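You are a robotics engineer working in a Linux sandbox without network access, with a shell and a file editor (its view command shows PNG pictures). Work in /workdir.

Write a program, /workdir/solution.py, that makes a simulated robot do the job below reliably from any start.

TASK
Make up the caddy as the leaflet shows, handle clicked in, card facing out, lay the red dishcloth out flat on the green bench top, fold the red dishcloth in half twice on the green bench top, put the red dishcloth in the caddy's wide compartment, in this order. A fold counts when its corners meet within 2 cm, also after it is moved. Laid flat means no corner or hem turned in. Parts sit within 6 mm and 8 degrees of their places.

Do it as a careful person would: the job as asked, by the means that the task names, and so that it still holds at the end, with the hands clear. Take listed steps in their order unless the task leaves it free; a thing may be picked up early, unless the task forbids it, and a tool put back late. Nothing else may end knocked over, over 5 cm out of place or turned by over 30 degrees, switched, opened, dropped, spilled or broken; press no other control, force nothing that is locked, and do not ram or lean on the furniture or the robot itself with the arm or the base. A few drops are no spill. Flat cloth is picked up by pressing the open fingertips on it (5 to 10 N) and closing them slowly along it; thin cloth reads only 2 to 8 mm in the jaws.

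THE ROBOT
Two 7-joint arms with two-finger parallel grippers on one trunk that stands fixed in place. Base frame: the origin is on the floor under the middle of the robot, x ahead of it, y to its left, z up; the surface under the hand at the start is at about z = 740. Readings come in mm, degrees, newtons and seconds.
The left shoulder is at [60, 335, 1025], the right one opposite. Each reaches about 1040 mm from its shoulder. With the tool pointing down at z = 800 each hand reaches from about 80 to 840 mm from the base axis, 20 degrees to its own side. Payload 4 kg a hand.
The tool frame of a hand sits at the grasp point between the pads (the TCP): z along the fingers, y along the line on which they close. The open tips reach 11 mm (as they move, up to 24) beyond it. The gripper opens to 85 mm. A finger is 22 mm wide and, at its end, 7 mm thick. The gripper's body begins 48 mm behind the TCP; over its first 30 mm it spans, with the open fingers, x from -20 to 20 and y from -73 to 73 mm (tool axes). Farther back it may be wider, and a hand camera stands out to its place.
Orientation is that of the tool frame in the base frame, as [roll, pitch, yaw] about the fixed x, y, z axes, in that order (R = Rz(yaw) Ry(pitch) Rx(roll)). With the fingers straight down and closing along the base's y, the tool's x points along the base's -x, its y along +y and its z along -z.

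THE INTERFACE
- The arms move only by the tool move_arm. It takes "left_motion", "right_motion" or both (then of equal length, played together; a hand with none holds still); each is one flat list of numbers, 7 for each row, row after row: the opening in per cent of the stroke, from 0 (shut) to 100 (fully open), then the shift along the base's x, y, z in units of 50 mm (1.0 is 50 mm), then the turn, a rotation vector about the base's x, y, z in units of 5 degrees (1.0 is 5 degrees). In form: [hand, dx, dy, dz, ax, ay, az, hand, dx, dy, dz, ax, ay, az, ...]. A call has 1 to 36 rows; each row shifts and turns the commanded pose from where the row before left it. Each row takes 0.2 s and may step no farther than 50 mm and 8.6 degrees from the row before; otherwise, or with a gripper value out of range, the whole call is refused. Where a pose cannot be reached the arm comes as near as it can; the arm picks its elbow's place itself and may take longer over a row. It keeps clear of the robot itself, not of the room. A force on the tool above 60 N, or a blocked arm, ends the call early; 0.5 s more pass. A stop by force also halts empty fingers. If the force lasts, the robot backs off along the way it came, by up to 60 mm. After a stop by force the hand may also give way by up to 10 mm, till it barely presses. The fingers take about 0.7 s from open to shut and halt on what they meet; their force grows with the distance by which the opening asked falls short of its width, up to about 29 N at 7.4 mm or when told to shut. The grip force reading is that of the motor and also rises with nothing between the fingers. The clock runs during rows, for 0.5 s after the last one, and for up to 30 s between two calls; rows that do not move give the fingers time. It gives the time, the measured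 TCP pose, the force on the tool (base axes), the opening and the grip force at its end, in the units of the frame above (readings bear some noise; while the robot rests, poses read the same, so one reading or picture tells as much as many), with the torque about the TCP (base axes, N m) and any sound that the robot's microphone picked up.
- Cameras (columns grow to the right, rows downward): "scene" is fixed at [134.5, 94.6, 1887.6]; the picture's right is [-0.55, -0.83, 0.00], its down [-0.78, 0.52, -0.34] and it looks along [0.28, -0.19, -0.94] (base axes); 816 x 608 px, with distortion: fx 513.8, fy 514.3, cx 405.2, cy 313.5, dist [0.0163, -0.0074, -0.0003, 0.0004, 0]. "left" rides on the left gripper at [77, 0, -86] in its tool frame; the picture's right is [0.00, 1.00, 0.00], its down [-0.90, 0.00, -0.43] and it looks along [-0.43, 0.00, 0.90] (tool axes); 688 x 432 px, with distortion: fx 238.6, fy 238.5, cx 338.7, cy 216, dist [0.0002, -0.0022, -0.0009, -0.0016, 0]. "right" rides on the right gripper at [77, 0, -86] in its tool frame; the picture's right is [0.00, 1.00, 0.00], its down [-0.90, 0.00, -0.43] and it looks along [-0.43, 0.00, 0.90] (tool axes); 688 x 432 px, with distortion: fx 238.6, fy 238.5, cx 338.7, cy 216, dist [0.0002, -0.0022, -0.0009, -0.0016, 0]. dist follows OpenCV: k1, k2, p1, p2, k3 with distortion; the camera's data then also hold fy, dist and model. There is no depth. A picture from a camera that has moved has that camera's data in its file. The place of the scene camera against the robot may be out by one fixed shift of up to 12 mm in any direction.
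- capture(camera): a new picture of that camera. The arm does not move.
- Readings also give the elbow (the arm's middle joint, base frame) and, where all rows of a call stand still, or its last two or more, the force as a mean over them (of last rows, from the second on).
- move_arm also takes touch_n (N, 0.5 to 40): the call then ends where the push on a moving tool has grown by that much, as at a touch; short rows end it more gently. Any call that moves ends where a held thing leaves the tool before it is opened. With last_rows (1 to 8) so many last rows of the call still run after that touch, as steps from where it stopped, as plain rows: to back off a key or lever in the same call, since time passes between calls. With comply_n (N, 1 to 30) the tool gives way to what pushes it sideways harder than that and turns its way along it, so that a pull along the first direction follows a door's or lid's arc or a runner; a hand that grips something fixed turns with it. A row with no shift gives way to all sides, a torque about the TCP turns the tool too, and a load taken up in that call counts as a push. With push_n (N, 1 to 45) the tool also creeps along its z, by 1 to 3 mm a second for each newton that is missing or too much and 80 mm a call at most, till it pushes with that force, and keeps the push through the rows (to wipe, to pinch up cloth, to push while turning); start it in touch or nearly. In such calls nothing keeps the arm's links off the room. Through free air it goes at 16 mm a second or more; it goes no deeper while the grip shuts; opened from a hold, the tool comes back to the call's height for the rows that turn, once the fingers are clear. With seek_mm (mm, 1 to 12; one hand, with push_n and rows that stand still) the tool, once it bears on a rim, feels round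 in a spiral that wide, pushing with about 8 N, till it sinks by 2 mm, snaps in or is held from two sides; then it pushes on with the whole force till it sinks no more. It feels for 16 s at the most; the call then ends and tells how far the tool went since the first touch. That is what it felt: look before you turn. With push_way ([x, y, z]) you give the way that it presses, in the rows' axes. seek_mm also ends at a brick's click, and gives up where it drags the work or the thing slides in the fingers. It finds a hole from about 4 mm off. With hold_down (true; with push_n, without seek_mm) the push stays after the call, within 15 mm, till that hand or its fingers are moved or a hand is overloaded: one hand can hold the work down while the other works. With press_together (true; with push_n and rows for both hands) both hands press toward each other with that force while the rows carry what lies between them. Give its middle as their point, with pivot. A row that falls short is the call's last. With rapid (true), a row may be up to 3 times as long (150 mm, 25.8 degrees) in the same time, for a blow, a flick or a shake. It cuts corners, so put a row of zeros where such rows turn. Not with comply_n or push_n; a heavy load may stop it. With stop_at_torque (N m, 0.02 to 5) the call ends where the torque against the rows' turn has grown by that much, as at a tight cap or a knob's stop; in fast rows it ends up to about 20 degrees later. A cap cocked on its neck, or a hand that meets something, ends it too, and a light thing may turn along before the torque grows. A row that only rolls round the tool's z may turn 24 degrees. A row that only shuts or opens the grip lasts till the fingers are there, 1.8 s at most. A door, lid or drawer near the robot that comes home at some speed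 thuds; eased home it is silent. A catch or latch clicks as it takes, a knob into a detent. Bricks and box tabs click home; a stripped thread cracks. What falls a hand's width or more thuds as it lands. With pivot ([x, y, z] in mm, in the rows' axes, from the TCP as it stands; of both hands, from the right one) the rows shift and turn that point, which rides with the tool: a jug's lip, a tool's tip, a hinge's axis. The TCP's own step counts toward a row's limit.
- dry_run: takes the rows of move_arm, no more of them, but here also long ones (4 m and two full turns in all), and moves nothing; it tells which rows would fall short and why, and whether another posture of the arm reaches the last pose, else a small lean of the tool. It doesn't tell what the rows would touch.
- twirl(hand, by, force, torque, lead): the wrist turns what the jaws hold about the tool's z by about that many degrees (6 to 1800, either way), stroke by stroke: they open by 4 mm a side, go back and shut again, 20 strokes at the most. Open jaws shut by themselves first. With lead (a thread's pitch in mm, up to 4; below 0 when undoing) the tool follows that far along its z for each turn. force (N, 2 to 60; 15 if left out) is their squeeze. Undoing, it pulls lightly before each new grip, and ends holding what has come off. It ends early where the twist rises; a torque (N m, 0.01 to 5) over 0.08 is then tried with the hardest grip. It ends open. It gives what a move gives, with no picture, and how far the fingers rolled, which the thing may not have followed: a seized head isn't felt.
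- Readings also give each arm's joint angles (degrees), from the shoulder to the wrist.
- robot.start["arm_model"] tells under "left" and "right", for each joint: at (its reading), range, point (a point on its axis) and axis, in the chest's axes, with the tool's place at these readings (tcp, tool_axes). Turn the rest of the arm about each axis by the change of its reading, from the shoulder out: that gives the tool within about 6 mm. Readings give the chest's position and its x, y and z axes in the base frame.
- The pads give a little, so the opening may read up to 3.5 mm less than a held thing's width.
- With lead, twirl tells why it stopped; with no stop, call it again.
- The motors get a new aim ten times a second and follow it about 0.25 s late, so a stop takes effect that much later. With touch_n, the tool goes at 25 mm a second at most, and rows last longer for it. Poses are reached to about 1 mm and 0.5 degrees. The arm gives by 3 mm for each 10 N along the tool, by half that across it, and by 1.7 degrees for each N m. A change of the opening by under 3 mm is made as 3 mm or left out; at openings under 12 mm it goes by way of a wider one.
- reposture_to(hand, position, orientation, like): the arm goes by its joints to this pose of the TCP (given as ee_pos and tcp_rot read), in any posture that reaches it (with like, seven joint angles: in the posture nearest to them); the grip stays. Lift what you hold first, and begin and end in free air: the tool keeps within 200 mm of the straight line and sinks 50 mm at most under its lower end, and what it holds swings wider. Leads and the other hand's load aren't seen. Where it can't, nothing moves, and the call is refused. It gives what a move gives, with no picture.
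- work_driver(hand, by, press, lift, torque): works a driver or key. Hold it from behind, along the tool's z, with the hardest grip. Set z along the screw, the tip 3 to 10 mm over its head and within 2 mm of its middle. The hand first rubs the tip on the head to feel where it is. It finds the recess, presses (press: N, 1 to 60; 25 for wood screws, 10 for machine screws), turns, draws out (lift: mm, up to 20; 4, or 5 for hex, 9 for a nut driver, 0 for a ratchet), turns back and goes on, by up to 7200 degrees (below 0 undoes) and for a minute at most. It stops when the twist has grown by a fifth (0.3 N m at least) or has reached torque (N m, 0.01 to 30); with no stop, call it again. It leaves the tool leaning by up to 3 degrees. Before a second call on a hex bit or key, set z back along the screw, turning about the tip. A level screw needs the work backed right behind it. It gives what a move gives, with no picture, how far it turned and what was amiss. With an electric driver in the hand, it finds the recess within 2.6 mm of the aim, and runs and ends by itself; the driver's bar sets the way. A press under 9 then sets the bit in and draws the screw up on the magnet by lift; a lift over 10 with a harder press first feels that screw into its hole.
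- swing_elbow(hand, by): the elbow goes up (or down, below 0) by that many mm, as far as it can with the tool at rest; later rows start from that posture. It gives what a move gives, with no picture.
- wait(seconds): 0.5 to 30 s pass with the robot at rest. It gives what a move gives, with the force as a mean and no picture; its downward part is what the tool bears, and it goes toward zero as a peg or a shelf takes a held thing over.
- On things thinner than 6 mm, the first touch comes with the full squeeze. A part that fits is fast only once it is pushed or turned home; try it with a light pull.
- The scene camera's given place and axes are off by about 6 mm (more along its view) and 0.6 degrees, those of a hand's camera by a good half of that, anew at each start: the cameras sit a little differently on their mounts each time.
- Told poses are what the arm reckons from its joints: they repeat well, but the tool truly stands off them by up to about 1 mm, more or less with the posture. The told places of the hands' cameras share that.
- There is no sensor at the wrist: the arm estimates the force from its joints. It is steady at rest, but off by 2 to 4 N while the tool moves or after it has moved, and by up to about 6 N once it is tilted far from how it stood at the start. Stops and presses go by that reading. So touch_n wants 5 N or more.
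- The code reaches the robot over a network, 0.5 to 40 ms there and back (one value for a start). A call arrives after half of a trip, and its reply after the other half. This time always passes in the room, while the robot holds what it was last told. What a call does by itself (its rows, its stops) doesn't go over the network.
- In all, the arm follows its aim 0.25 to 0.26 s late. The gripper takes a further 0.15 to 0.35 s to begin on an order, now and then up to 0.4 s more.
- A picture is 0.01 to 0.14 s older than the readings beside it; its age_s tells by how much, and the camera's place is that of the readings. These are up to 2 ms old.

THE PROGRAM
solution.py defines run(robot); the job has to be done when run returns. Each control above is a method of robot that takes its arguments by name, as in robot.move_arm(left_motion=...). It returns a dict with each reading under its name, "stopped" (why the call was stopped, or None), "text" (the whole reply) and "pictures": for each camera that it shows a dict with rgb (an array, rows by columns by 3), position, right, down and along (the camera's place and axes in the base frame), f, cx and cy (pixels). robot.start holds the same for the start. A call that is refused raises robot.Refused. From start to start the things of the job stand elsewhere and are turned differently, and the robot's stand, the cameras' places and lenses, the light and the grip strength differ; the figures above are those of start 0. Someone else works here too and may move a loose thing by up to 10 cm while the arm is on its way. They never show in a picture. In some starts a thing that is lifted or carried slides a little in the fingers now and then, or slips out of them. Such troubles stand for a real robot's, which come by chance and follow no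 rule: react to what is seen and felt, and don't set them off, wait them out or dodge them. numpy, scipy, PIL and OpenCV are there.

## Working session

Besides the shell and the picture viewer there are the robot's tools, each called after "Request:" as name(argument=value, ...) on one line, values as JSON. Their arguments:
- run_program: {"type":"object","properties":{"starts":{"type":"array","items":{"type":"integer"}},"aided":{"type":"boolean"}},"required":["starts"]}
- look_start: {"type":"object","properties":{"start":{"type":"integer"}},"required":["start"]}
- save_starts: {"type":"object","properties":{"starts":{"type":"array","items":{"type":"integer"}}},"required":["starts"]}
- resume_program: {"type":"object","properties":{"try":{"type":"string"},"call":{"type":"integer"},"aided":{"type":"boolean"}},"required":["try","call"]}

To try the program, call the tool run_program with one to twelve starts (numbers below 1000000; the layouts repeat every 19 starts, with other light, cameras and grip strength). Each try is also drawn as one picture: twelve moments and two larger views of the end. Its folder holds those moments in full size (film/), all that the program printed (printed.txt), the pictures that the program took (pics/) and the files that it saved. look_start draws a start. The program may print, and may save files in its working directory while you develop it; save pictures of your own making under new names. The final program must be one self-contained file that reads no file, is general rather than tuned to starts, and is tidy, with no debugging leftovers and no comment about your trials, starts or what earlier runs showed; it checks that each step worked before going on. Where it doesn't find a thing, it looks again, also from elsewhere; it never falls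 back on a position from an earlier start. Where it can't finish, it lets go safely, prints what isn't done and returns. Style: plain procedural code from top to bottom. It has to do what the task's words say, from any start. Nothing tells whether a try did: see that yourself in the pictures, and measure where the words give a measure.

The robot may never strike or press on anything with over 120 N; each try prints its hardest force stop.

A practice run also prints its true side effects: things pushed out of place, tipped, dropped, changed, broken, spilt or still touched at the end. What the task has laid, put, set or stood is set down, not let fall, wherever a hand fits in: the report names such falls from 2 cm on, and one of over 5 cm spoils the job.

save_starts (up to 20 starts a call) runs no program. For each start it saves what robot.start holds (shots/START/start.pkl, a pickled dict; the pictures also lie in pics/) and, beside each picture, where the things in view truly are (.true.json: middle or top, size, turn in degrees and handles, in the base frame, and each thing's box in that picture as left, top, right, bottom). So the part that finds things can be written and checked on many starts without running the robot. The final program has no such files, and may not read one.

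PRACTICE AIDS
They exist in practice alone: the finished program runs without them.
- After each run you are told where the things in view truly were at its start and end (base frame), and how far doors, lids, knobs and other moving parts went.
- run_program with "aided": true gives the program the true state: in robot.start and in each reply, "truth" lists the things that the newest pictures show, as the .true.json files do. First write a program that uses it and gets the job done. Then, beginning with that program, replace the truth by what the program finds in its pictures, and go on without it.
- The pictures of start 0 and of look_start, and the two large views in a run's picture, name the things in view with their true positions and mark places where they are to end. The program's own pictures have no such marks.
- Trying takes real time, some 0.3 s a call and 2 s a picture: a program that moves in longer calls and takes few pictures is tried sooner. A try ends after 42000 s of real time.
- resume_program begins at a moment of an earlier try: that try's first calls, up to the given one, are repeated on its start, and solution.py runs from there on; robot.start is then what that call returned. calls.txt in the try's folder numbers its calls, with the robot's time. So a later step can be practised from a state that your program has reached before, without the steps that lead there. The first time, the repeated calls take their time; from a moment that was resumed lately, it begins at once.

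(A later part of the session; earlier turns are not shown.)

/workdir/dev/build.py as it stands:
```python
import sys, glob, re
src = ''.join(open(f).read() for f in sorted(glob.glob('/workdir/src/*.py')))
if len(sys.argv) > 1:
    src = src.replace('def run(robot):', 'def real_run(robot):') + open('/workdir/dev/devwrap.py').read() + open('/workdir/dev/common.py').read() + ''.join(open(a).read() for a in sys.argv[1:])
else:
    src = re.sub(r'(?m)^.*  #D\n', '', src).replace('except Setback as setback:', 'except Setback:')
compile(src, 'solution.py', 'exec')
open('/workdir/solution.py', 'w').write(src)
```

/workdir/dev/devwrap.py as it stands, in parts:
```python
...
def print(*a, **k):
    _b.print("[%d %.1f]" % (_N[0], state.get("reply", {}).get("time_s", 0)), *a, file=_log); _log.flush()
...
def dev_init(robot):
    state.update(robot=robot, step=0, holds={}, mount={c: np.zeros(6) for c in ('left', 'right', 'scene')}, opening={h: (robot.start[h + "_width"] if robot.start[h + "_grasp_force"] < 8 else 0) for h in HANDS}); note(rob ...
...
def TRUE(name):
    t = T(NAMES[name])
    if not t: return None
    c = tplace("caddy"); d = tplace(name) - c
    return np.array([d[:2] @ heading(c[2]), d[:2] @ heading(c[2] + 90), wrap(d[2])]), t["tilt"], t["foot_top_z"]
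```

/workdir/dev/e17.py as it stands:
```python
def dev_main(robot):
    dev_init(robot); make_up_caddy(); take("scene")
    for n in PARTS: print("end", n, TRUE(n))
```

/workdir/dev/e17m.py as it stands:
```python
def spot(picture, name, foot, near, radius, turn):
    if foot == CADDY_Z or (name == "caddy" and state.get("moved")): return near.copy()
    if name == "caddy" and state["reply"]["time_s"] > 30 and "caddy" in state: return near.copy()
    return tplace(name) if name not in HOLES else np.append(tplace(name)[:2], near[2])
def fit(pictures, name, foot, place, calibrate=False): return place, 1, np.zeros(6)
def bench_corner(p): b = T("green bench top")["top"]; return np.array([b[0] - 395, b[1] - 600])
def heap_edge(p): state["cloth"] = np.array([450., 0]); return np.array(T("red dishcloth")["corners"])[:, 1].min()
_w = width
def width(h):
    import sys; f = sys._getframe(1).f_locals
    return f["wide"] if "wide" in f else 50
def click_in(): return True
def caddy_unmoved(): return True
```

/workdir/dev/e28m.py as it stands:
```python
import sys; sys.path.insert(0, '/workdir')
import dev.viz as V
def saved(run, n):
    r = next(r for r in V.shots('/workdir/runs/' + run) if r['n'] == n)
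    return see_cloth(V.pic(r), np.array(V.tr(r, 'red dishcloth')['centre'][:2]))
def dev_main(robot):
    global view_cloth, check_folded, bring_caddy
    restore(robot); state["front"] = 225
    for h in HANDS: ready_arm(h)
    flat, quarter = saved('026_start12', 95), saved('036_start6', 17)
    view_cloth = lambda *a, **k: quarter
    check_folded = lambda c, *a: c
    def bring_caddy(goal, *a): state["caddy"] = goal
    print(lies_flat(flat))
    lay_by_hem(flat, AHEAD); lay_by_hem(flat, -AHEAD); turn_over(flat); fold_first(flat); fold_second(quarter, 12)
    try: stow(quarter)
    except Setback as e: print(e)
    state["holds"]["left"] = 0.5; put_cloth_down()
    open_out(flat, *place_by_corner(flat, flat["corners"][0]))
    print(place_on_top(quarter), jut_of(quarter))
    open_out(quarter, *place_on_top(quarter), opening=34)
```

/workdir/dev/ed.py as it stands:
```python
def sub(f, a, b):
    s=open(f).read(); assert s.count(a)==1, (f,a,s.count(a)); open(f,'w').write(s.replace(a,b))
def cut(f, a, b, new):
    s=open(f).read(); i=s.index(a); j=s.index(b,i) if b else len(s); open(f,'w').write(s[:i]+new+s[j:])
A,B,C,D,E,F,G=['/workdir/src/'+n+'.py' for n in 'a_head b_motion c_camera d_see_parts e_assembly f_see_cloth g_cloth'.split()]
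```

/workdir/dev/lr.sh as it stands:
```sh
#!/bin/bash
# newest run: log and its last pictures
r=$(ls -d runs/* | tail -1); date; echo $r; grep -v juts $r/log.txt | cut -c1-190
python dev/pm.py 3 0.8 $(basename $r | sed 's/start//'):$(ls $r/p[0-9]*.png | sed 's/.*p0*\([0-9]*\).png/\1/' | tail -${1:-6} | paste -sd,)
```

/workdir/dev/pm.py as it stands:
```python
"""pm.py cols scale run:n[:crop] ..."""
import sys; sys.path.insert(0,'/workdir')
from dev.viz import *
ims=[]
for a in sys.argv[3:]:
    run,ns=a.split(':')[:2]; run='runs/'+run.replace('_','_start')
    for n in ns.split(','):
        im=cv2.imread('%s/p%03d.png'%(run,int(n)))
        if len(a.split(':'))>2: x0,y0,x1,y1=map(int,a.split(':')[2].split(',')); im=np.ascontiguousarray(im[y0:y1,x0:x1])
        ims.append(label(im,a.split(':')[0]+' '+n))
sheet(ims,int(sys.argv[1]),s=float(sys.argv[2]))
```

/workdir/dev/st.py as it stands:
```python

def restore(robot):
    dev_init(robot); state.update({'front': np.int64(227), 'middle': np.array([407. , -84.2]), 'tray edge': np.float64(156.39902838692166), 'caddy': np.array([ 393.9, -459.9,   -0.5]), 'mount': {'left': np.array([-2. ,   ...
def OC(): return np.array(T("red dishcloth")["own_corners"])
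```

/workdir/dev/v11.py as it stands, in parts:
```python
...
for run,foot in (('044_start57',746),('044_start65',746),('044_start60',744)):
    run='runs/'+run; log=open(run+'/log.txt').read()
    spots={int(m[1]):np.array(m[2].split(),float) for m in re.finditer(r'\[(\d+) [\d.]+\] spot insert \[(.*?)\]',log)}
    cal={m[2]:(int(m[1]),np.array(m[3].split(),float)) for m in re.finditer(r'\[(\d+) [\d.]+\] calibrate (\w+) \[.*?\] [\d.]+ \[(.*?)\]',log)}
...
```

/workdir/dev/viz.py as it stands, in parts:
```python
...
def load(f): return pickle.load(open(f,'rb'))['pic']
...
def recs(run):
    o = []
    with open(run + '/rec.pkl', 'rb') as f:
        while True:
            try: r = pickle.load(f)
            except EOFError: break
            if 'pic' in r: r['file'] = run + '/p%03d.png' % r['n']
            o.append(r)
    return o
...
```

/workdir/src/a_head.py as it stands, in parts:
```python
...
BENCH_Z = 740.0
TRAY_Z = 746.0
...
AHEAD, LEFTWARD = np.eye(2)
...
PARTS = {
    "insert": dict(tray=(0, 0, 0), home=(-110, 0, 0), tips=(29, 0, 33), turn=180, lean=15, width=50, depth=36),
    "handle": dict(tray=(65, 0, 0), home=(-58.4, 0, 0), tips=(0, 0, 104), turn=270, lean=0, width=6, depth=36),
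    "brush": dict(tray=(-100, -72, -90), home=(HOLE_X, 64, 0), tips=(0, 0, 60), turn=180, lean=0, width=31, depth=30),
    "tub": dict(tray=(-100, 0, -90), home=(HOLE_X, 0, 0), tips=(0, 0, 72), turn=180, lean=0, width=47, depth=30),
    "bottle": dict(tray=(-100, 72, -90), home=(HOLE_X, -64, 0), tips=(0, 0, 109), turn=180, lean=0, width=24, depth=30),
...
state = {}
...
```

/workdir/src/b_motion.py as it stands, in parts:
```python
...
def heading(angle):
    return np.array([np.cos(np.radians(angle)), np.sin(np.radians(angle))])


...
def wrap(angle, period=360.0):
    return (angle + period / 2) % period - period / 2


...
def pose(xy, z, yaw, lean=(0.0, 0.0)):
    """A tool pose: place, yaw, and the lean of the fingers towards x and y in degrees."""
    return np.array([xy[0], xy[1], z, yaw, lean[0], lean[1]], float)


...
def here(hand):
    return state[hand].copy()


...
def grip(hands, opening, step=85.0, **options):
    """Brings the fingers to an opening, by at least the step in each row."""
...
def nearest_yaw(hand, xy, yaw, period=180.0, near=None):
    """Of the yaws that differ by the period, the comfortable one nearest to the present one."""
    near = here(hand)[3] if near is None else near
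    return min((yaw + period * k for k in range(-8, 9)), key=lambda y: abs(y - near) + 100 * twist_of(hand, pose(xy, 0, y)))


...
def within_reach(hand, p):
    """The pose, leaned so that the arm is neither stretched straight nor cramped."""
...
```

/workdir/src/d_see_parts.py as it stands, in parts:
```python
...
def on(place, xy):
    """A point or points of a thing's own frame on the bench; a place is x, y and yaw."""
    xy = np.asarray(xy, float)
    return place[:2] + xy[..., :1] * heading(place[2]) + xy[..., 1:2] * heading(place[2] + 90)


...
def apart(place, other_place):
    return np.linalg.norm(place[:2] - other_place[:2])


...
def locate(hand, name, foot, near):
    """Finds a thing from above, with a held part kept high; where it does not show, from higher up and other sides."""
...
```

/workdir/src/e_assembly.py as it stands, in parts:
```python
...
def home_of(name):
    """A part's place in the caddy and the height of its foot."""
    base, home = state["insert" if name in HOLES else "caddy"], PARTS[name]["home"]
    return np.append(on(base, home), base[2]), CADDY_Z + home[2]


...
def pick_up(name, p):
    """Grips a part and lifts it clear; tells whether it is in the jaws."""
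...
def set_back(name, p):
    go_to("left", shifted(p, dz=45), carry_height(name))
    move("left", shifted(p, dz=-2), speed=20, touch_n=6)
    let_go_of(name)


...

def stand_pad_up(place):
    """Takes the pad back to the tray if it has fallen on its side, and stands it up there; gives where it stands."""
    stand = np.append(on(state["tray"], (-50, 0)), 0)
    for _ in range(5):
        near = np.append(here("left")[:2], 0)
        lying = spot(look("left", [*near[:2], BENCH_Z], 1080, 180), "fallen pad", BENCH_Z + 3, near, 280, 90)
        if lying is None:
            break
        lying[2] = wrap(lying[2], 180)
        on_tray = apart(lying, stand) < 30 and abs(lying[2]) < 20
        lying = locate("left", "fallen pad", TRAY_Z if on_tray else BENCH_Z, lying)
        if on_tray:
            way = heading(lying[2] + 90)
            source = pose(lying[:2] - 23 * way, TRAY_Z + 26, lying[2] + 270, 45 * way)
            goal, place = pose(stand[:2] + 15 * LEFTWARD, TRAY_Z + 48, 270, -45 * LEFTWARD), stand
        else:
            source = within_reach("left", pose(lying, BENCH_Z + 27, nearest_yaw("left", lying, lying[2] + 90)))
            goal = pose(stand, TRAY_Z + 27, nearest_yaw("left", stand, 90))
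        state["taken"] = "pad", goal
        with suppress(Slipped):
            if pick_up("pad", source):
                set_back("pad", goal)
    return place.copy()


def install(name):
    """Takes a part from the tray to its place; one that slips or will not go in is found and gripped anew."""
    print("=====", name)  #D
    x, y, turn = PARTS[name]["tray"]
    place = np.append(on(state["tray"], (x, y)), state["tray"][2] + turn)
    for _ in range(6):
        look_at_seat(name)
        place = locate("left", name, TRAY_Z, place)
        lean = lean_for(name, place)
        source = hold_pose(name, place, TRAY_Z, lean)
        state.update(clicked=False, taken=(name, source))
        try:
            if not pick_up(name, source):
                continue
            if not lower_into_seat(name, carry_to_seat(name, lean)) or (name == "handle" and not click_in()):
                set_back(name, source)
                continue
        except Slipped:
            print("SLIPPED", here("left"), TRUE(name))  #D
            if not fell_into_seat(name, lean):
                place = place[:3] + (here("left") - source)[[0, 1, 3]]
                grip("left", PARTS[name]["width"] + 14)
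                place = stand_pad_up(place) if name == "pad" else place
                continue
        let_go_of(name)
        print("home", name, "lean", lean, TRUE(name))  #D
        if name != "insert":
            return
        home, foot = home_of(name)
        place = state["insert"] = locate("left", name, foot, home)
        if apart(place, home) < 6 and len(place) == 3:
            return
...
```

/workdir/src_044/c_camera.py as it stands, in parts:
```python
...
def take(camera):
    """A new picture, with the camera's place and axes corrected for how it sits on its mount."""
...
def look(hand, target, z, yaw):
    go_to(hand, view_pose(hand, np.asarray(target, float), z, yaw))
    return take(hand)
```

```bash
cd /workdir && cat > dev/mkasm.py <<'EOF'
# usage: mkasm.py 044_57:51:insert ...  -> dev/sa.py with states keyed by the robot's time
import sys,re,pickle,numpy as np
out={}
for a in sys.argv[1:]:
    r,n,what=a.split(':'); n=int(n); run='runs/'+r.replace('_','_start')
    L=[(int(m[1]),m[2]) for m in re.finditer(r'(?m)^\[(\d+) [\d.]+\] (.*)$',open(run+'/log.txt').read())]
    L=[l for k,l in L if k<=n]
    vec=lambda s:[float(v) for v in s.split()]
    st={'mount':{}}
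    for l in L:
        m=re.match(r'calibrate (\w+) \[(.*?)\] [\d.]+ \[(.*?)\]',l)
        if m: st['mount'][m[1]]=vec(m[3]); st['caddy']=vec(m[2])
        m=re.match(r'spot caddy \[(.*?)\]',l)
        if m: st['caddy']=vec(m[1])
        m=re.match(r'spot insert \[(.*?)\]',l)
        if m:
            if 'tray' not in st: st['tray']=vec(m[1])
            elif what!='insert' and what!='seat': st['insert']=vec(m[1])
        m=re.match(r'bench (\S+) (\S+)',l)
        if m: st['front']=int(m[1]); st['right end']=int(m[2])
    f=open(run+'/rec.pkl','rb')
    while True:
        rec=pickle.load(f)
        if rec['n']==n: break
    st['what']=what; out[round(rec['time_s'],1)]=st
open('dev/sa.py','w').write('''
STATES = %r
def restore(robot):
    dev_init(robot)
    st = STATES[min(STATES, key=lambda t: abs(t - robot.start["time_s"]))]
    for k, v in st.items():
        state[k] = {h: np.array(m) for h, m in v.items()} if k == "mount" else np.array(v) if isinstance(v, list) else v
''' % out)
print(out)
EOF
cat > dev/e34.py <<'EOF'
def dev_main(robot):
    restore(robot); what = state["what"]
    if what == "insert":
        grip("left", 64); install("insert")
    elif what == "seat":
        home, foot = home_of("insert")
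        place = state["insert"] = locate("left", "insert", foot, home)
        state["tray"] = place[:3]; install("insert")
    else:
        grip("left", 76)
        x, y, turn = PARTS["pad"]["tray"]
        place = stand_pad_up(np.append(on(state["tray"], (x, y)), state["tray"][2] + turn))
        print("stood", place, TRUE("pad"))
        d = place[:2] - state["tray"][:2]
        PARTS["pad"]["tray"] = (d @ heading(state["tray"][2]), d @ heading(state["tray"][2] + 90), place[2] - state["tray"][2])
        install("pad")
    take("left"); take("scene")
    for n in PARTS: print("end", n, TRUE(n))
EOF
grep -n SLIPPED runs/043_start51/log.txt runs/042_start32/log.txt | cut -c1-220
python dev/mkasm.py 044_57:51:insert 044_65:51:insert 044_60:58:seat 043_51:197:pad 042_32:189:pad
python dev/build.py dev/st.py dev/e17.py dev/e17m.py; python dev/mock.py 10 400 | grep -i traceback; python dev/build.py dev/st.py dev/e28m.py; python dev/mock.py 10 400 | grep -i traceback; python dev/build.py dev/sa.py dev/e34.py; echo built
```

```text
runs/043_start51/log.txt:28:[83 147.4] SLIPPED [526.8 407.5 909.2 272.7   0.1   0.1] (array([-673. ,  156.2,   93. ]), 0, [746.0, 876.0])
runs/043_start51/log.txt:73:[197 350.1] SLIPPED [363.2 157.2 943.8 215.   -5.9   0. ] (array([-116. ,  444.8,  128. ]), 90, [740.0, 760.0])
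{95.1: {'mount': {'right': [-3.8, -0.5, 4.3, -0.2, -0.1, -0.1], 'left': [5.7, 2.8, 7.3, 0.4, -0.8, -0.2]}, 'tray': [438.2, 287.4, -4.6], 'caddy': [371.0, -288.1, -90.6], 'front': 221, 'right end': -638, 'what': 'insert'}, 96.6: {'mount': {'right': [1.9, 1.0, -8.5, -0.1, 0.2, 0.2], 'left': [2.7, -1.4, 3.0, -0.1, 0.1, -0.3]}, 'tray': [538.3, 460.5, 2.7], 'caddy': [468.9, -174.5, -90.0], 'front': 318, 'right end': -488, 'what': 'insert'}, 112.8: {'mount': {'right': [1.7, -4.8, 3.0, -0.2, -0.2, 0.1], 'left': [1.4, -0.8, 3.7, -0.4, 0.0, 0.2]}, 'tray': [453.1, 406.7, 3.0], 'caddy': [370.0, -212.0, -90.5], 'front': 222, 'right end': -537, 'what': 'seat'}, 350.1: {'mount': {'right': [-0.6, 0.2, -2.5, -0.5, 0.0, 0.2], 'left': [-2.9, 1.0, 1.7, -0.1, -0.1, 0.0]}, 'tray': [462.7, 401.0, 2.5], 'caddy': [368.9, -264.7, -0.2], 'front': 220, 'right end': -538, 'insert': [368.2, -153.5, -90.2], 'what': 'pad'}, 340.9: {'mount': {'right': [-2.6, -0.7, -6.3, -0.4, 0.0, -0.3], 'left': [0.4, -0.3, -8.0, -0.1, 0.0, -0.0]}, 'tray': [460.2, 406.2, 2.6], 'caddy': [366.9, -262.5, -0.4], 'front': 218, 'right end': -537, 'insert': [366.1, -152.1, -89.6], 'what': 'pad'}}
built
```

Request:
resume_program(try="044_start57", call=51, aided=true)

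```text
start 57: the program ran to its end; ended at 130 s after 22 calls; force stops 0; side effects: none; picture: runs/052_start57/film.png
truly, at the start (base frame, mm): teal caddy middle [429.0, -233.0, 760.0], turned -129.0 degrees; white caddy insert middle [435.0, 285.0, 771.0], turned -4.0 degrees; dish gel bottle middle [341.0, 364.0, 810.0], turned -94.0 degrees; scouring powder tub middle [336.0, 293.0, 796.0], turned -94.0 degrees; pot brush middle [330.0, 221.0, 790.0], turned -94.0 degrees; combo price card middle [273.0, 348.0, 773.0], turned -94.0 degrees; green scouring pad middle [263.0, 236.0, 771.0], turned -94.0 degrees; teal caddy handle middle [500.0, 280.0, 811.0], turned -4.0 degrees; red dishcloth middle [490.0, -12.0, 760.0], its own corners [[465.0, 60.0, 741.0], [405.0, -28.0, 786.0], [488.0, -119.0, 772.0], [592.0, 7.0, 741.0]], 28% lying open; green bench top top [620.0, -35.0, 740.0], turned 90.0 degrees; caddy's wide compartment top [389.0, -264.0, 744.0], turned -129.0 degrees; caddy parts tray middle [386.0, 289.0, 755.0], turned -94.0 degrees; caddy leaflet middle [772.0, -89.0, 873.0], turned -80.0 degrees
truly, at the end (base frame, mm): teal caddy middle [382.0, -287.0, 760.0], turned -90.0 degrees; white caddy insert middle [372.0, -179.0, 769.0], turned -90.0 degrees; dish gel bottle middle [341.0, 364.0, 810.0], turned -94.0 degrees; scouring powder tub middle [336.0, 293.0, 796.0], turned -94.0 degrees; pot brush middle [330.0, 221.0, 790.0], turned -94.0 degrees; combo price card middle [273.0, 348.0, 773.0], turned -94.0 degrees; green scouring pad middle [263.0, 236.0, 771.0], turned -94.0 degrees; teal caddy handle middle [500.0, 280.0, 811.0], turned -4.0 degrees; red dishcloth middle [489.0, -15.0, 758.0], its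 own corners [[465.0, 60.0, 741.0], [391.0, -68.0, 742.0], [466.0, -127.0, 741.0], [592.0, 7.0, 741.0]], 33% lying open; green bench top top [620.0, -35.0, 740.0], turned 90.0 degrees; caddy's wide compartment top [371.0, -337.0, 744.0], turned -90.0 degrees; caddy leaflet middle [772.0, -89.0, 873.0], turned -80.0 degrees; caddy parts tray middle [386.0, 289.0, 755.0], turned -94.0 degrees
EXC  ~~~~~~~~^^^^^^^^^^^^^^^
  File "solution.py", line 1707, in dev_main
    take("left"); take("scene")
                  ~~~~^^^^^^^^^
  File "solution.py", line 332, in take
    picture["calibrated"] = state["mount"][camera].any()
                            ~~~~~~~~~~~~~~^^^^^^^^
KeyError: 'scene'
```

```bash
cd /workdir && cut -c1-200 runs/052_start57/log.txt | head -30; sed -i 's/take("left"); take("scene")/take("left")/' dev/e34.py; python dev/build.py dev/sa.py dev/e34.py
```

```text
[1 96.4] ===== insert
[3 100.1] spot caddy [ 372.1 -289.1  -90.5] 0.98 [ 1.4  0.9 -0.5]
[5 104.7] propped [459.7 276.7  -2.3   8.4  10.9   3.4] 1.00 0.46
[5 104.7] spot insert [459.7 276.7  -2.3   8.4  10.9   3.4] 1.00 [ 5.7  0.7 -0.3]
[8 112.6] grip insert 50.1 [-0.4  0.   0.4  0.  -0.2 -0.1]
[12 119.2] unmoved 63 63
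[15 124.4] seat insert [-0.3 -0.7 23.6  0.1 -0.4  0.1] [-0.4  1.7 -1.1] (array([-108. ,    1.2,   -1. ]), 9, [767.0, 831.0])
[18 127.5] home insert lean 15 (array([-108. ,    1.2,    0. ]), 0, [744.0, 794.0])
[20 129.0] propped [ 372.4 -178.5  -90.6   -4.4   -0.8    0.5] 1.00 0.57
[20 129.0] spot insert [ 372.  -178.3  -90.7] 1.00 [-0.   0.7 -0.7]
[22 129.0] Traceback (most recent call last):
  File "solution.py", line 1666, in run
    try: dev_main(_Proxy(robot))
         ~~~~~~~~^^^^^^^^^^^^^^^
  File "solution.py", line 1707, in dev_main
    take("left"); take("scene")
                  ~~~~^^^^^^^^^
  File "solution.py", line 332, in take
    picture["calibrated"] = state["mount"][camera].any()
                            ~~~~~~~~~~~~~~^^^^^^^^
KeyError: 'scene'
```

```bash
cd /workdir && grep -h "seat insert" runs/04[234]_start*/log.txt | cut -c1-200
```

```text
[56 112.2] seat insert [ 0.3  0.3 -0.2  0.2  0.  -0.3] [0.6 0.4 2.3] (array([-109.5,    1.2,    0. ]), 0, [744.0, 794.0])
[69 120.7] seat insert [-0.4 -0.6 34.9 -0.1 -0.   0.1] [-0.5  1.  -0.3] (array([-107. ,   -0.8,    0. ]), 5, [774.0, 830.0])
[72 126.3] seat insert [-0.3  1.1 -0.3 -0.1  0.2 -0.3] [0.1 0.6 1.1] (array([-110. ,   -0.8,    0. ]), 0, [744.0, 794.0])
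[56 111.4] seat insert [0.2 0.4 0.  0.4 0.1 0. ] [-1.9 -0.1  9. ] (array([-108. ,   -0.2,    0. ]), 0, [744.0, 794.0])
[56 121.2] seat insert [ 0.2  0.1 -0.8  0.1  0.1 -0.1] [-1.9  0.5  1.6] (array([-109. ,   -0.8,    0. ]), 0, [744.0, 794.0])
[56 112.7] seat insert [-0.   0.1 -0.2 -0.2 -0.1  0.1] [1.5 0.3 0.8] (array([-110. ,    0.8,    0. ]), 0, [744.0, 794.0])
[56 112.1] seat insert [ 1.6 -1.   0.8 -0.5 -0.1  0.3] [-1.7  0.6  2.7] (array([-109. ,    1.8,    0. ]), 0, [744.0, 794.0])
[55 109.1] seat insert [ 0.3 -0.1 -2.   0.1  0.1 -0.3] [-0.3 -1.4  0.5] (array([-108. ,    1.2,    0. ]), 0, [744.0, 794.0])
[69 122.2] seat insert [ 0.4 -0.4 -0.2 -0.  -0.1  0.1] [1.4 1.7 6.8] (array([-108.1,    0.6,    0. ]), 0, [744.0, 794.0])
[55 102.5] seat insert [-0.4  0.   0.7  0.2  0.1  0. ] [-0.2 -0.4 -0.1] (array([-109. ,   -0.2,    0. ]), 0, [744.0, 794.0])
[56 110.4] seat insert [0.1 0.2 0.1 0.1 0.  0. ] [ 0.  -1.7  2.5] (array([-107. ,   -1.8,    0. ]), 0, [744.0, 794.0])
[55 110.9] seat insert [ 0.8 -1.6 -0.1  0.4  0.1  0. ] [-0.9  0.5  1.1] (array([-108. ,    0.2,    0. ]), 0, [744.0, 794.0])
[55 105.4] seat insert [-0.1 -0.2  0.1  0.1 -0.1 -0.3] [-1.6 -1.3  3.2] (array([-109. ,    0.2,    0. ]), 0, [744.0, 794.0])
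[56 110.5] seat insert [-0.2 -0.4  0.4 -0.   0.2  0.2] [ 2.6 -2.6  0.3] (array([-110. ,    0.8,    0. ]), 0, [745.0, 796.0])
[55 108.3] seat insert [ 1.  -0.8 -0.2  0.   0.   0.2] [-2.6  0.3  3.6] (array([-108. ,    1.2,    0. ]), 0, [744.0, 795.0])
[55 108.8] seat insert [-0.1 -0.8 -0.2  0.2  0.1  0. ] [-0.1  0.   0.2] (array([-106. ,   -0.8,    0. ]), 0, [744.0, 794.0])
[55 106.2] seat insert [ 0.4 -0.4 -0.3  0.2 -0.  -0.1] [ 0.2 -0.6  4. ] (array([-109. ,    1.2,    0. ]), 0, [744.0, 794.0])
[55 107.6] seat insert [ 0.4  0.   0.8  0.1 -0.2  0.1] [0.2 1.3 1.9] (array([-110. ,    1.2,    0. ]), 0, [744.0, 795.0])
[69 121.1] seat insert [-0.3  0.8  0.5 -0.   0.1 -0.2] [-1.2  2.3  5.1] (array([-110. ,    1.2,    0. ]), 0, [744.0, 794.0])
[67 136.0] seat insert [ 0.7 -1.2  0.1  0.5 -0.1  0.1] [0.9 0.8 0.7] (array([-108. ,    1.2,    0. ]), 0, [744.0, 794.0])
[56 114.9] seat insert [ 0.1 -1.5  0.4 -0.1  0.1  0. ] [-0.1 -0.2  3.8] (array([-109. ,   -0.8,    0. ]), 0, [744.0, 794.0])
[69 123.6] seat insert [ 0.7 -0.4  0.2 -0.3  0.  -0.3] [1.5 3.  0.3] (array([-108. ,    0.2,   -1. ]), 0, [744.0, 794.0])
[56 115.8] seat insert [ 0.9 -0.3 -0.1  0.1 -0.1 -0.3] [0.  2.6 0.6] (array([-109.5,    2.2,    0. ]), 0, [744.0, 794.0])
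[56 120.2] seat insert [ 0.1  0.1  0.1  0.   0.1 -0.2] [-0.2  0.3 -2. ] (array([-108. ,    0.2,    0. ]), 0, [744.0, 794.0])
[56 114.7] seat insert [ 1.1 -0.4 -0.4 -0.  -0.  -0.1] [1.  0.5 3.2] (array([-109. ,    2.2,    0. ]), 0, [744.0, 794.0])
[56 107.3] seat insert [ 0.3  0.2  0.2 -0.1 -0.  -0.1] [ 0.2 -0.9  1.3] (array([-110. ,    1.2,    0. ]), 0, [744.0, 794.0])
[55 108.2] seat insert [ 0.7 -1.7 -0.4 -0.1  0.2 -0.1] [-0.1 -0.4  2.2] (array([-106. ,    0.8,    0. ]), 0, [744.0, 794.0])
[55 100.5] seat insert [ 0.2  0.1 -0.4 -0.2 -0.2  0.2] [ 1.3 -0.8  3.7] (array([-109. ,    0.2,    0. ]), 0, [744.0, 794.0])
[56 113.4] seat insert [ 0.2 -0.7  0.4  0.1  0.2 -0.1] [ 0.5 -0.6  0.8] (array([-109. ,    1.2,    0. ]), 0, [744.0, 794.0])
[55 109.2] seat insert [-0.3  0.  11.9  0.2 -0.2  0.3] [-0.8  0.9  0.4] (array([-106.1,    1.5,   -1. ]), 18, [752.0, 828.0])
[55 103.6] seat insert [ 1.5 -0.5  0.   0.2 -0.  -0. ] [-1.3  2.1  4.4] (array([-107. ,    1.2,    0. ]), 0, [744.0, 794.0])
[56 111.4] seat insert [-0.  -0.   0.4 -0.2 -0.1 -0.1] [ 0.4  0.3 -0.6] (array([-108. ,    0.2,    0. ]), 0, [744.0, 794.0])
[55 108.3] seat insert [ 0.3 -1.  -0.1  0.1  0.1 -0. ] [ 1.6 -0.9  0.9] (array([-109. ,    1.8,    0. ]), 0, [744.0, 794.0])
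[55 103.8] seat insert [ 1.4 -0.8 34.9 -0.1 -0.   0.2] [0.6 0.5 0.9] (array([-106. ,    1.2,    0. ]), 7, [770.0, 830.0])
[58 107.5] seat insert [-0.3  1.5 33.  -0.1  0.3 -0.3] [-0.3  0.9 -0.5] (array([-108. ,    0.2,    0. ]), 8, [767.0, 830.0])
[78 144.8] seat insert [ 0.9 -0.3 -0.3 -0.1 -0.  -0.2] [0.7 0.2 5.7] (array([-109. ,    1.2,    0. ]), 0, [744.0, 794.0])
[69 123.0] seat insert [ 0.4 -1.   0.2  0.   0.1 -0.1] [-0.5  0.7  5.7] (array([-108. ,    0.2,    0. ]), 0, [744.0, 794.0])
```

Request:
resume_program(try="044_start60", call=58, aided=true)

```text
start 60: the program ran to its end; ended at 145 s after 22 calls; force stops 0; side effects: none; picture: runs/053_start60/film.png
truly, at the start (base frame, mm): teal caddy middle [438.0, -163.0, 760.0], turned 178.0 degrees; white caddy insert middle [450.0, 404.0, 771.0], turned 3.0 degrees; dish gel bottle middle [347.0, 471.0, 810.0], turned -87.0 degrees; scouring powder tub middle [351.0, 399.0, 796.0], turned -87.0 degrees; pot brush middle [354.0, 327.0, 790.0], turned -87.0 degrees; combo price card middle [281.0, 446.0, 773.0], turned -87.0 degrees; green scouring pad middle [286.0, 334.0, 771.0], turned -87.0 degrees; teal caddy handle middle [515.0, 408.0, 811.0], turned 3.0 degrees; red dishcloth middle [417.0, 52.0, 758.0], its own corners [[378.0, 103.0, 741.0], [349.0, -29.0, 742.0], [440.0, -38.0, 787.0], [492.0, 121.0, 741.0]], 34% lying open; green bench top top [620.0, 65.0, 740.0], turned 90.0 degrees; caddy's wide compartment top [388.0, -150.0, 744.0], turned 178.0 degrees; caddy leaflet middle [773.0, 38.0, 873.0], turned -102.0 degrees; caddy parts tray middle [400.0, 402.0, 755.0], turned -87.0 degrees; yellow t-shirt middle [748.0, 460.0, 772.0], its own corners (two of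 the hem, then the upper outer ends) [[669.0, 455.0, 741.0], [741.0, 463.0, 741.0], [797.0, 361.0, 741.0], [693.0, 537.0, 741.0]], the middle of its top edge [832.0, 437.0, 745.0], 20% lying open
truly, at the end (base frame, mm): teal caddy middle [382.0, -205.0, 760.0], turned -90.0 degrees; white caddy insert middle [370.0, -96.0, 769.0], turned -89.0 degrees; scouring powder tub middle [351.0, 399.0, 796.0], turned -87.0 degrees; pot brush middle [354.0, 327.0, 790.0], turned -87.0 degrees; combo price card middle [281.0, 446.0, 773.0], turned -87.0 degrees; green scouring pad middle [286.0, 334.0, 771.0], turned -87.0 degrees; teal caddy handle middle [515.0, 408.0, 811.0], turned 3.0 degrees; red dishcloth middle [417.0, 52.0, 758.0], its own corners [[378.0, 103.0, 741.0], [348.0, -28.0, 745.0], [416.0, -49.0, 741.0], [492.0, 121.0, 741.0]], 34% lying open; green bench top top [620.0, 65.0, 740.0], turned 90.0 degrees; caddy's wide compartment top [371.0, -255.0, 744.0], turned -90.0 degrees; caddy leaflet middle [773.0, 38.0, 873.0], turned -102.0 degrees
```

```bash
cd /workdir && r=$(ls -d runs/* | tail -1); echo $r; cut -c1-200 $r/log.txt | head -40
```

```text
runs/053_start60
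[2 114.3] propped [369.7 -95.1 -90.   21.3 -12.6  -1.3] 0.73 0.26
[2 114.3] spot insert [369.7 -95.1 -90.   21.3 -12.6  -1.3] 0.73 [-0.3  3.9  0. ]
[2 114.3] ===== insert
[4 118.3] spot caddy [ 370.3 -205.   -89.5] 1.00 [-0.   0.1 -0.5]
[6 121.9] propped [369.2 -90.6 -90.1  18.4 -19.5  -1.9] 0.87 0.09
[6 121.9] spot insert [369.2 -90.6 -90.1  18.4 -19.5  -1.9] 0.87 [-0.8  8.4 -0.1]
[9 129.0] grip insert 50.0 [-0.6  1.2  0.2 -0.1  0.2 -0.2]
[13 132.6] unmoved 56 56
[16 138.9] seat insert [ 0.2  0.1 -1.2 -0.2  0.2  0.3] [-0.1  1.1  2.9] (array([-109. ,   -0.8,    1. ]), 0, [744.0, 794.0])
[19 142.5] home insert lean 15 (array([-109. ,   -0.8,    1. ]), 0, [744.0, 794.0])
[21 144.1] propped [370.4 -95.5 -89.5  -0.2  -1.6   0. ] 1.00 1.00
[21 144.1] spot insert [370.4 -96.2 -89.5] 1.00 [ 0.4 -0.2 -0.5]
[22 144.1] end insert (array([-109. ,   -0.8,    1. ]), 0, [744.0, 794.0])
[22 144.1] end handle (array([-613. ,  144.2,   93. ]), 0, [746.0, 876.0])
[22 144.1] end brush (array([-532. ,  -16.8,    3. ]), 0, [746.0, 834.0])
[22 144.1] end tub (array([-604. ,  -19.8,    3. ]), 0, [746.0, 846.0])
[22 144.1] end bottle (array([-676. ,  -23.8,    3. ]), 0, [746.0, 875.0])
[22 144.1] end card (array([-651. ,  -89.8,    3. ]), 2, [746.0, 801.0])
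[22 144.1] end pad (array([-539. ,  -84.8,    3. ]), 0, [746.0, 796.0])
```

Request:
resume_program(try="043_start51", call=197, aided=true)

```text
start 51: the program ran to its end; ended at 445 s after 49 calls; force stops 0; side effects: none; picture: runs/054_start51/film.png
truly, at the start (base frame, mm): teal caddy middle [419.0, -128.0, 760.0], turned -13.0 degrees; white caddy insert middle [460.0, 405.0, 771.0], turned 3.0 degrees; dish gel bottle middle [357.0, 472.0, 810.0], turned -87.0 degrees; scouring powder tub middle [360.0, 400.0, 796.0], turned -87.0 degrees; pot brush middle [364.0, 329.0, 790.0], turned -87.0 degrees; combo price card middle [291.0, 447.0, 773.0], turned -87.0 degrees; green scouring pad middle [295.0, 335.0, 771.0], turned -87.0 degrees; teal caddy handle middle [525.0, 408.0, 811.0], turned 3.0 degrees; red dishcloth middle [514.0, 39.0, 761.0], its own corners [[477.0, 107.0, 741.0], [423.0, -10.0, 767.0], [517.0, -74.0, 799.0], [606.0, 53.0, 741.0]], 30% lying open; green bench top top [620.0, 65.0, 740.0], turned 90.0 degrees; caddy's wide compartment top [465.0, -151.0, 744.0], turned -13.0 degrees; caddy parts tray middle [410.0, 403.0, 755.0], turned -87.0 degrees; caddy leaflet middle [785.0, 110.0, 873.0], turned -77.0 degrees; yellow t-shirt middle [748.0, 459.0, 772.0], its own corners (two of the hem, then the upper outer ends) [[669.0, 455.0, 741.0], [741.0, 463.0, 741.0], [797.0, 361.0, 741.0], [693.0, 536.0, 741.0]], the middle of its top edge [832.0, 436.0, 745.0], 20% lying open
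truly, at the end (base frame, mm): teal caddy middle [371.0, -253.0, 760.0], turned 0.0 degrees; white caddy insert middle [263.0, -264.0, 769.0], turned 0.0 degrees; dish gel bottle middle [257.0, -328.0, 808.0], turned 3.0 degrees; scouring powder tub middle [257.0, -265.0, 794.0], turned -1.0 degrees; pot brush middle [257.0, -201.0, 788.0], turned -1.0 degrees; combo price card middle [420.0, -374.0, 779.0], turned 0.0 degrees; green scouring pad middle [420.0, -143.0, 777.0], turned 180.0 degrees; teal caddy handle middle [313.0, -264.0, 809.0], turned 0.0 degrees; red dishcloth middle [514.0, 36.0, 757.0], its own corners [[477.0, 107.0, 741.0], [421.0, -28.0, 742.0], [513.0, -83.0, 742.0], [607.0, 53.0, 741.0]], 33% lying open; green bench top top [620.0, 65.0, 740.0], turned 90.0 degrees; caddy's wide compartment top [421.0, -265.0, 744.0], turned 0.0 degrees
```

```bash
cd /workdir; bash dev/lr.sh 9
```

```text
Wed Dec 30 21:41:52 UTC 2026
runs/054_start51
[3 354.3] spot fallen pad [259.6 179.4 -50.8] 0.83 [   4.6   -0.6 -178.8]
[5 361.2] spot fallen pad [254.9 178.9 -51.6] 0.75 [  -0.1   -1.1 -179.6]
[8 366.5] grip pad 62.1 [-0.   0.7 -0.2  0.2  0.3 -0.1]
[17 382.7] spot fallen pad [412.7 399.1  -0.4] 1.00 [  0.7   0.1 179.6]
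[19 389.1] spot fallen pad [413.  398.6  -0.3] 1.00 [  1.   -0.4 179.7]
[22 395.5] grip pad 62.1 [ 0.5 -0.3  0.9 -0.2  0.2 -0.2]
[31 412.1] spot fallen pad [406.4 412.2  -0.8] 0.50 [ -5.6  14.2 179.2]
[31 412.1] stood [412.7 398.8   0. ] (array([  41. ,  662.8, -180. ]), 180, [746.0, 796.0])
[31 412.1] ===== pad
[33 418.8] spot caddy [ 368.6 -264.3   -0.2] 1.00 [-2.4  0.5 -0.2]
[35 423.3] spot pad [412.8 397.8  -0.1] 1.00 [  0.8  -0.2 179.9]
[38 428.9] grip pad 62.1 [-0.2 -0.5  0.3 -0.1  0.   0.2]
[42 434.6] unmoved 9 9
[45 440.6] seat pad [ 0.8  0.2  0.6  0.1  0.2 -0.2] [1.3 1.6 0.7] (array([  50. ,  121.8, -180. ]), 180, [752.0, 802.0])
[48 445.1] home pad lean 0 (array([  49. ,  121.8, -180. ]), 180, [752.0, 802.0])
[49 445.1] end insert (array([-108. ,    0.7,    0. ]), 0, [744.0, 794.0])
[49 445.1] end handle (array([-58. ,   0.7,   0. ]), 0, [744.0, 874.0])
[49 445.1] end brush (array([-114. ,   63.7,   -1. ]), 0, [744.0, 832.0])
[49 445.1] end tub (array([-114. ,   -0.3,   -1. ]), 0, [744.0, 844.0])
[49 445.1] end bottle (array([-114. ,  -63.3,    3. ]), 0, [744.0, 873.0])
[49 445.1] end card (array([  49. , -109.2,    0. ]), 0, [752.0, 807.0])
[49 445.1] end pad (array([  49. ,  121.8, -180. ]), 180, [752.0, 802.0])
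```

```bash
cd /workdir && python - <<'EOF'
import sys; sys.path.insert(0,'dev')
from ed import *
cut(E, "def stand_pad_up(place):", "def install(name):", '''def stand_pad_up(near):
    """Takes the pad, fallen on its side near a place, back to the tray and stands it up there; gives where it stands."""
    stand = np.append(on(state["tray"], (-50, 0)), 0)
    for _ in range(5):
        lying = spot(look("left", [*near[:2], BENCH_Z], 1080, 180), "fallen pad", BENCH_Z + 3, near, 280, 90)
        if lying is None:
            break
        lying[2] = wrap(lying[2], 180)
        on_tray = apart(lying, stand) < 30 and abs(lying[2]) < 20
        lying = locate("left", "fallen pad", TRAY_Z if on_tray else BENCH_Z, lying)
        if on_tray:
            way = heading(lying[2] + 90)
            source = pose(lying[:2] - 23 * way, TRAY_Z + 26, lying[2] + 270, 45 * way)
            goal = pose(stand[:2] + 15 * LEFTWARD, TRAY_Z + 48, 270, -45 * LEFTWARD)
        else:
            source = within_reach("left", pose(lying, BENCH_Z + 27, nearest_yaw("left", lying, lying[2] + 90)))
            goal = pose(stand, TRAY_Z + 27, nearest_yaw("left", stand, 90))
        state["taken"] = "pad", goal
        with suppress(Slipped):
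            if pick_up("pad", source):
                set_back("pad", goal)
                if on_tray:
                    break
        near = np.append(here("left")[:2], 0)
    return stand


def find_part(name, near):
    """Finds a part where it stands; the pad is stood up first if it does not."""
    try:
        return locate("left", name, TRAY_Z, near)
    except Trouble:
        if name != "pad":
            raise
    return locate("left", name, TRAY_Z, stand_pad_up(near))


''')
sub(E, '''        place = locate("left", name, TRAY_Z, place)
        lean''', '''        place = find_part(name, place)
        lean''')
sub(E, '''                place = stand_pad_up(place) if name == "pad" else place
''', '')
EOF
cat > dev/e34.py <<'EOF'
def dev_main(robot):
    restore(robot); what = state["what"]
    grip("left", 76)
    d = here("left")[:2] - state["tray"][:2]
    PARTS["pad"]["tray"] = (d @ heading(state["tray"][2]), d @ heading(state["tray"][2] + 90), here("left")[3] - 270 - state["tray"][2])
    install("pad")
    take("left")
    for n in PARTS: print("end", n, TRUE(n))
EOF
python dev/build.py dev/st.py dev/e17.py dev/e17m.py; python dev/mock.py 10 400 | grep -i traceback; python dev/build.py dev/sa.py dev/e34.py; sed -n '/^\[18[0-9] /,$p' runs/042_start32/log.txt | cut -c1-200 | head -20
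```

```text
[181 325.7] spot caddy [ 366.9 -262.5   -0.4] 1.00 [-1.1  1.3 -0.4]
[183 330.4] spot pad [295.4 335.6 -87.3] 1.00 [ 0.4  0.6 -0.3]
[186 336.2] grip pad 62.0 [-0.3  0.2  0.2 -0.2  0.2 -0.3]
[189 339.2] STOP stopped in row 6 (left hand): the held thing left the tool; the commanded pose is now the measured one
[191 346.0] Stopped, as row 1 steps farther than a row can; nothing moved. Not done: making up the caddy; laying the dishcloth out flat; folding it twice; putting it in the caddy.
[191 346.0] PARTS {'insert': (array([-110. ,    0.7,   -1. ]), 0, [744.0, 794.0]), 'handle': (array([-58. ,   0.7,   0. ]), 0, [744.0, 874.0]), 'brush': (array([-115. ,   64.8,   -1. ]), 0, [744.0, 83
```

Request:
resume_program(try="042_start32", call=189, aided=true)

```text
start 32: the program ran to its end; ended at 448 s after 59 calls; force stops 0; side effects: none; picture: runs/055_start32/film.png
truly, at the start (base frame, mm): teal caddy middle [419.0, -128.0, 760.0], turned -13.0 degrees; white caddy insert middle [460.0, 405.0, 771.0], turned 3.0 degrees; dish gel bottle middle [357.0, 472.0, 810.0], turned -87.0 degrees; scouring powder tub middle [360.0, 400.0, 796.0], turned -87.0 degrees; pot brush middle [364.0, 329.0, 790.0], turned -87.0 degrees; combo price card middle [291.0, 447.0, 773.0], turned -87.0 degrees; green scouring pad middle [295.0, 335.0, 771.0], turned -87.0 degrees; teal caddy handle middle [525.0, 408.0, 811.0], turned 3.0 degrees; red dishcloth middle [514.0, 39.0, 761.0], its own corners [[477.0, 107.0, 741.0], [423.0, -10.0, 767.0], [517.0, -74.0, 799.0], [606.0, 53.0, 741.0]], 30% lying open; green bench top top [620.0, 65.0, 740.0], turned 90.0 degrees; caddy's wide compartment top [465.0, -151.0, 744.0], turned -13.0 degrees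; caddy leaflet middle [785.0, 110.0, 873.0], turned -77.0 degrees; caddy parts tray middle [410.0, 403.0, 755.0], turned -87.0 degrees; yellow t-shirt middle [748.0, 459.0, 772.0], its own corners (two of the hem, then the upper outer ends) [[669.0, 455.0, 741.0], [741.0, 463.0, 741.0], [797.0, 361.0, 741.0], [693.0, 536.0, 741.0]], the middle of its top edge [832.0, 436.0, 745.0], 20% lying open
truly, at the end (base frame, mm): teal caddy middle [368.0, -252.0, 760.0], turned 0.0 degrees; white caddy insert middle [258.0, -263.0, 769.0], turned -1.0 degrees; dish gel bottle middle [250.0, -326.0, 808.0], turned -1.0 degrees; scouring powder tub middle [253.0, -262.0, 794.0], turned 2.0 degrees; pot brush middle [253.0, -199.0, 788.0], turned -1.0 degrees; combo price card middle [416.0, -373.0, 779.0], turned 0.0 degrees; green scouring pad middle [418.0, -143.0, 777.0], turned 0.0 degrees; teal caddy handle middle [310.0, -263.0, 809.0], turned 0.0 degrees; red dishcloth middle [514.0, 36.0, 757.0], its own corners [[477.0, 107.0, 741.0], [421.0, -29.0, 742.0], [513.0, -83.0, 742.0], [606.0, 53.0, 741.0]], 33% lying open; green bench top top [620.0, 65.0, 740.0], turned 90.0 degrees; caddy's wide compartment top [418.0, -264.0, 744.0], turned 0.0 degrees; trial disinfectant bottle middle [510.0, -855.0, 806.0], turned 40.0 degrees
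```

```bash
cd /workdir && bash dev/lr.sh 9
```

```text
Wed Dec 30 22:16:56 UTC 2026
runs/055_start32
[1 343.1] ===== pad
[3 346.1] spot caddy [ 367.2 -262.4   -0.4] 1.00 [-0.8  1.3 -0.4]
[5 349.2] spot pad [460.6  28.2 -37.1] 0.25 [  4.6 109.2  21.9]
[7 351.0] spot pad [519.1  59.9  16.5] 0.50 [ 63.1 140.9  75.5]
[9 353.6] spot pad [354.  122.1 -55.5] 0.00 [-102.   203.1    3.5]
[11 357.7] spot pad [ 509.5   66.  -125.2] 0.38 [ 53.5 147.  -66.2]
[13 360.7] spot pad [460.6  28.3 -36.9] 0.25 [  4.6 109.3  22.1]
[15 362.4] spot pad [519.1  59.5  16.6] 0.50 [ 63.1 140.5  75.6]
[17 365.5] spot fallen pad [455.3 -75.4 -59.3] 0.83 [-0.7  5.6 -0.3]
[19 370.8] spot fallen pad [455.2 -80.9 -59.1] 1.00 [-0.8  0.1 -0.1]
[22 376.5] grip pad 62.0 [ 0.1 -0.6 -0.3 -0.   0.1  0.1]
[31 396.1] spot fallen pad [409.8 404.    0.2] 1.00 [-0.2  1.   0.2]
[33 402.7] spot fallen pad [409.9 403.7   0.2] 1.00 [-0.1  0.7  0.2]
[36 409.3] grip pad 62.0 [ 0.2 -0.4 -0.1  0.1 -0.3 -0.1]
[45 424.9] spot pad [410.3 403.3   0.4] 1.00 [-0.7  0.3  0.4]
[48 430.6] grip pad 62.0 [-0.4 -0.2  0.6  0.2 -0.   0.1]
[52 437.1] unmoved 9 9
[55 443.9] seat pad [-0.7  0.2  0.7  0.1 -0.2  0. ] [ 0.2 -1.5  1.9] (array([ 49. , 120.8,   0. ]), 180, [752.0, 802.0])
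[58 448.0] home pad lean 0 (array([ 50. , 120.8,   0. ]), 180, [752.0, 802.0])
[59 448.0] end insert (array([-110. ,    0.7,   -1. ]), 0, [744.0, 794.0])
[59 448.0] end handle (array([-58. ,   0.7,   0. ]), 0, [744.0, 874.0])
[59 448.0] end brush (array([-115. ,   64.8,   -1. ]), 0, [744.0, 832.0])
[59 448.0] end tub (array([-115. ,    1.7,    2. ]), 0, [744.0, 844.0])
[59 448.0] end bottle (array([-118. ,  -62.3,   -1. ]), 0, [744.0, 873.0])
[59 448.0] end card (array([  48. , -109.2,    0. ]), 0, [752.0, 807.0])
[59 448.0] end pad (array([ 50. , 120.8,   0. ]), 180, [752.0, 802.0])
```

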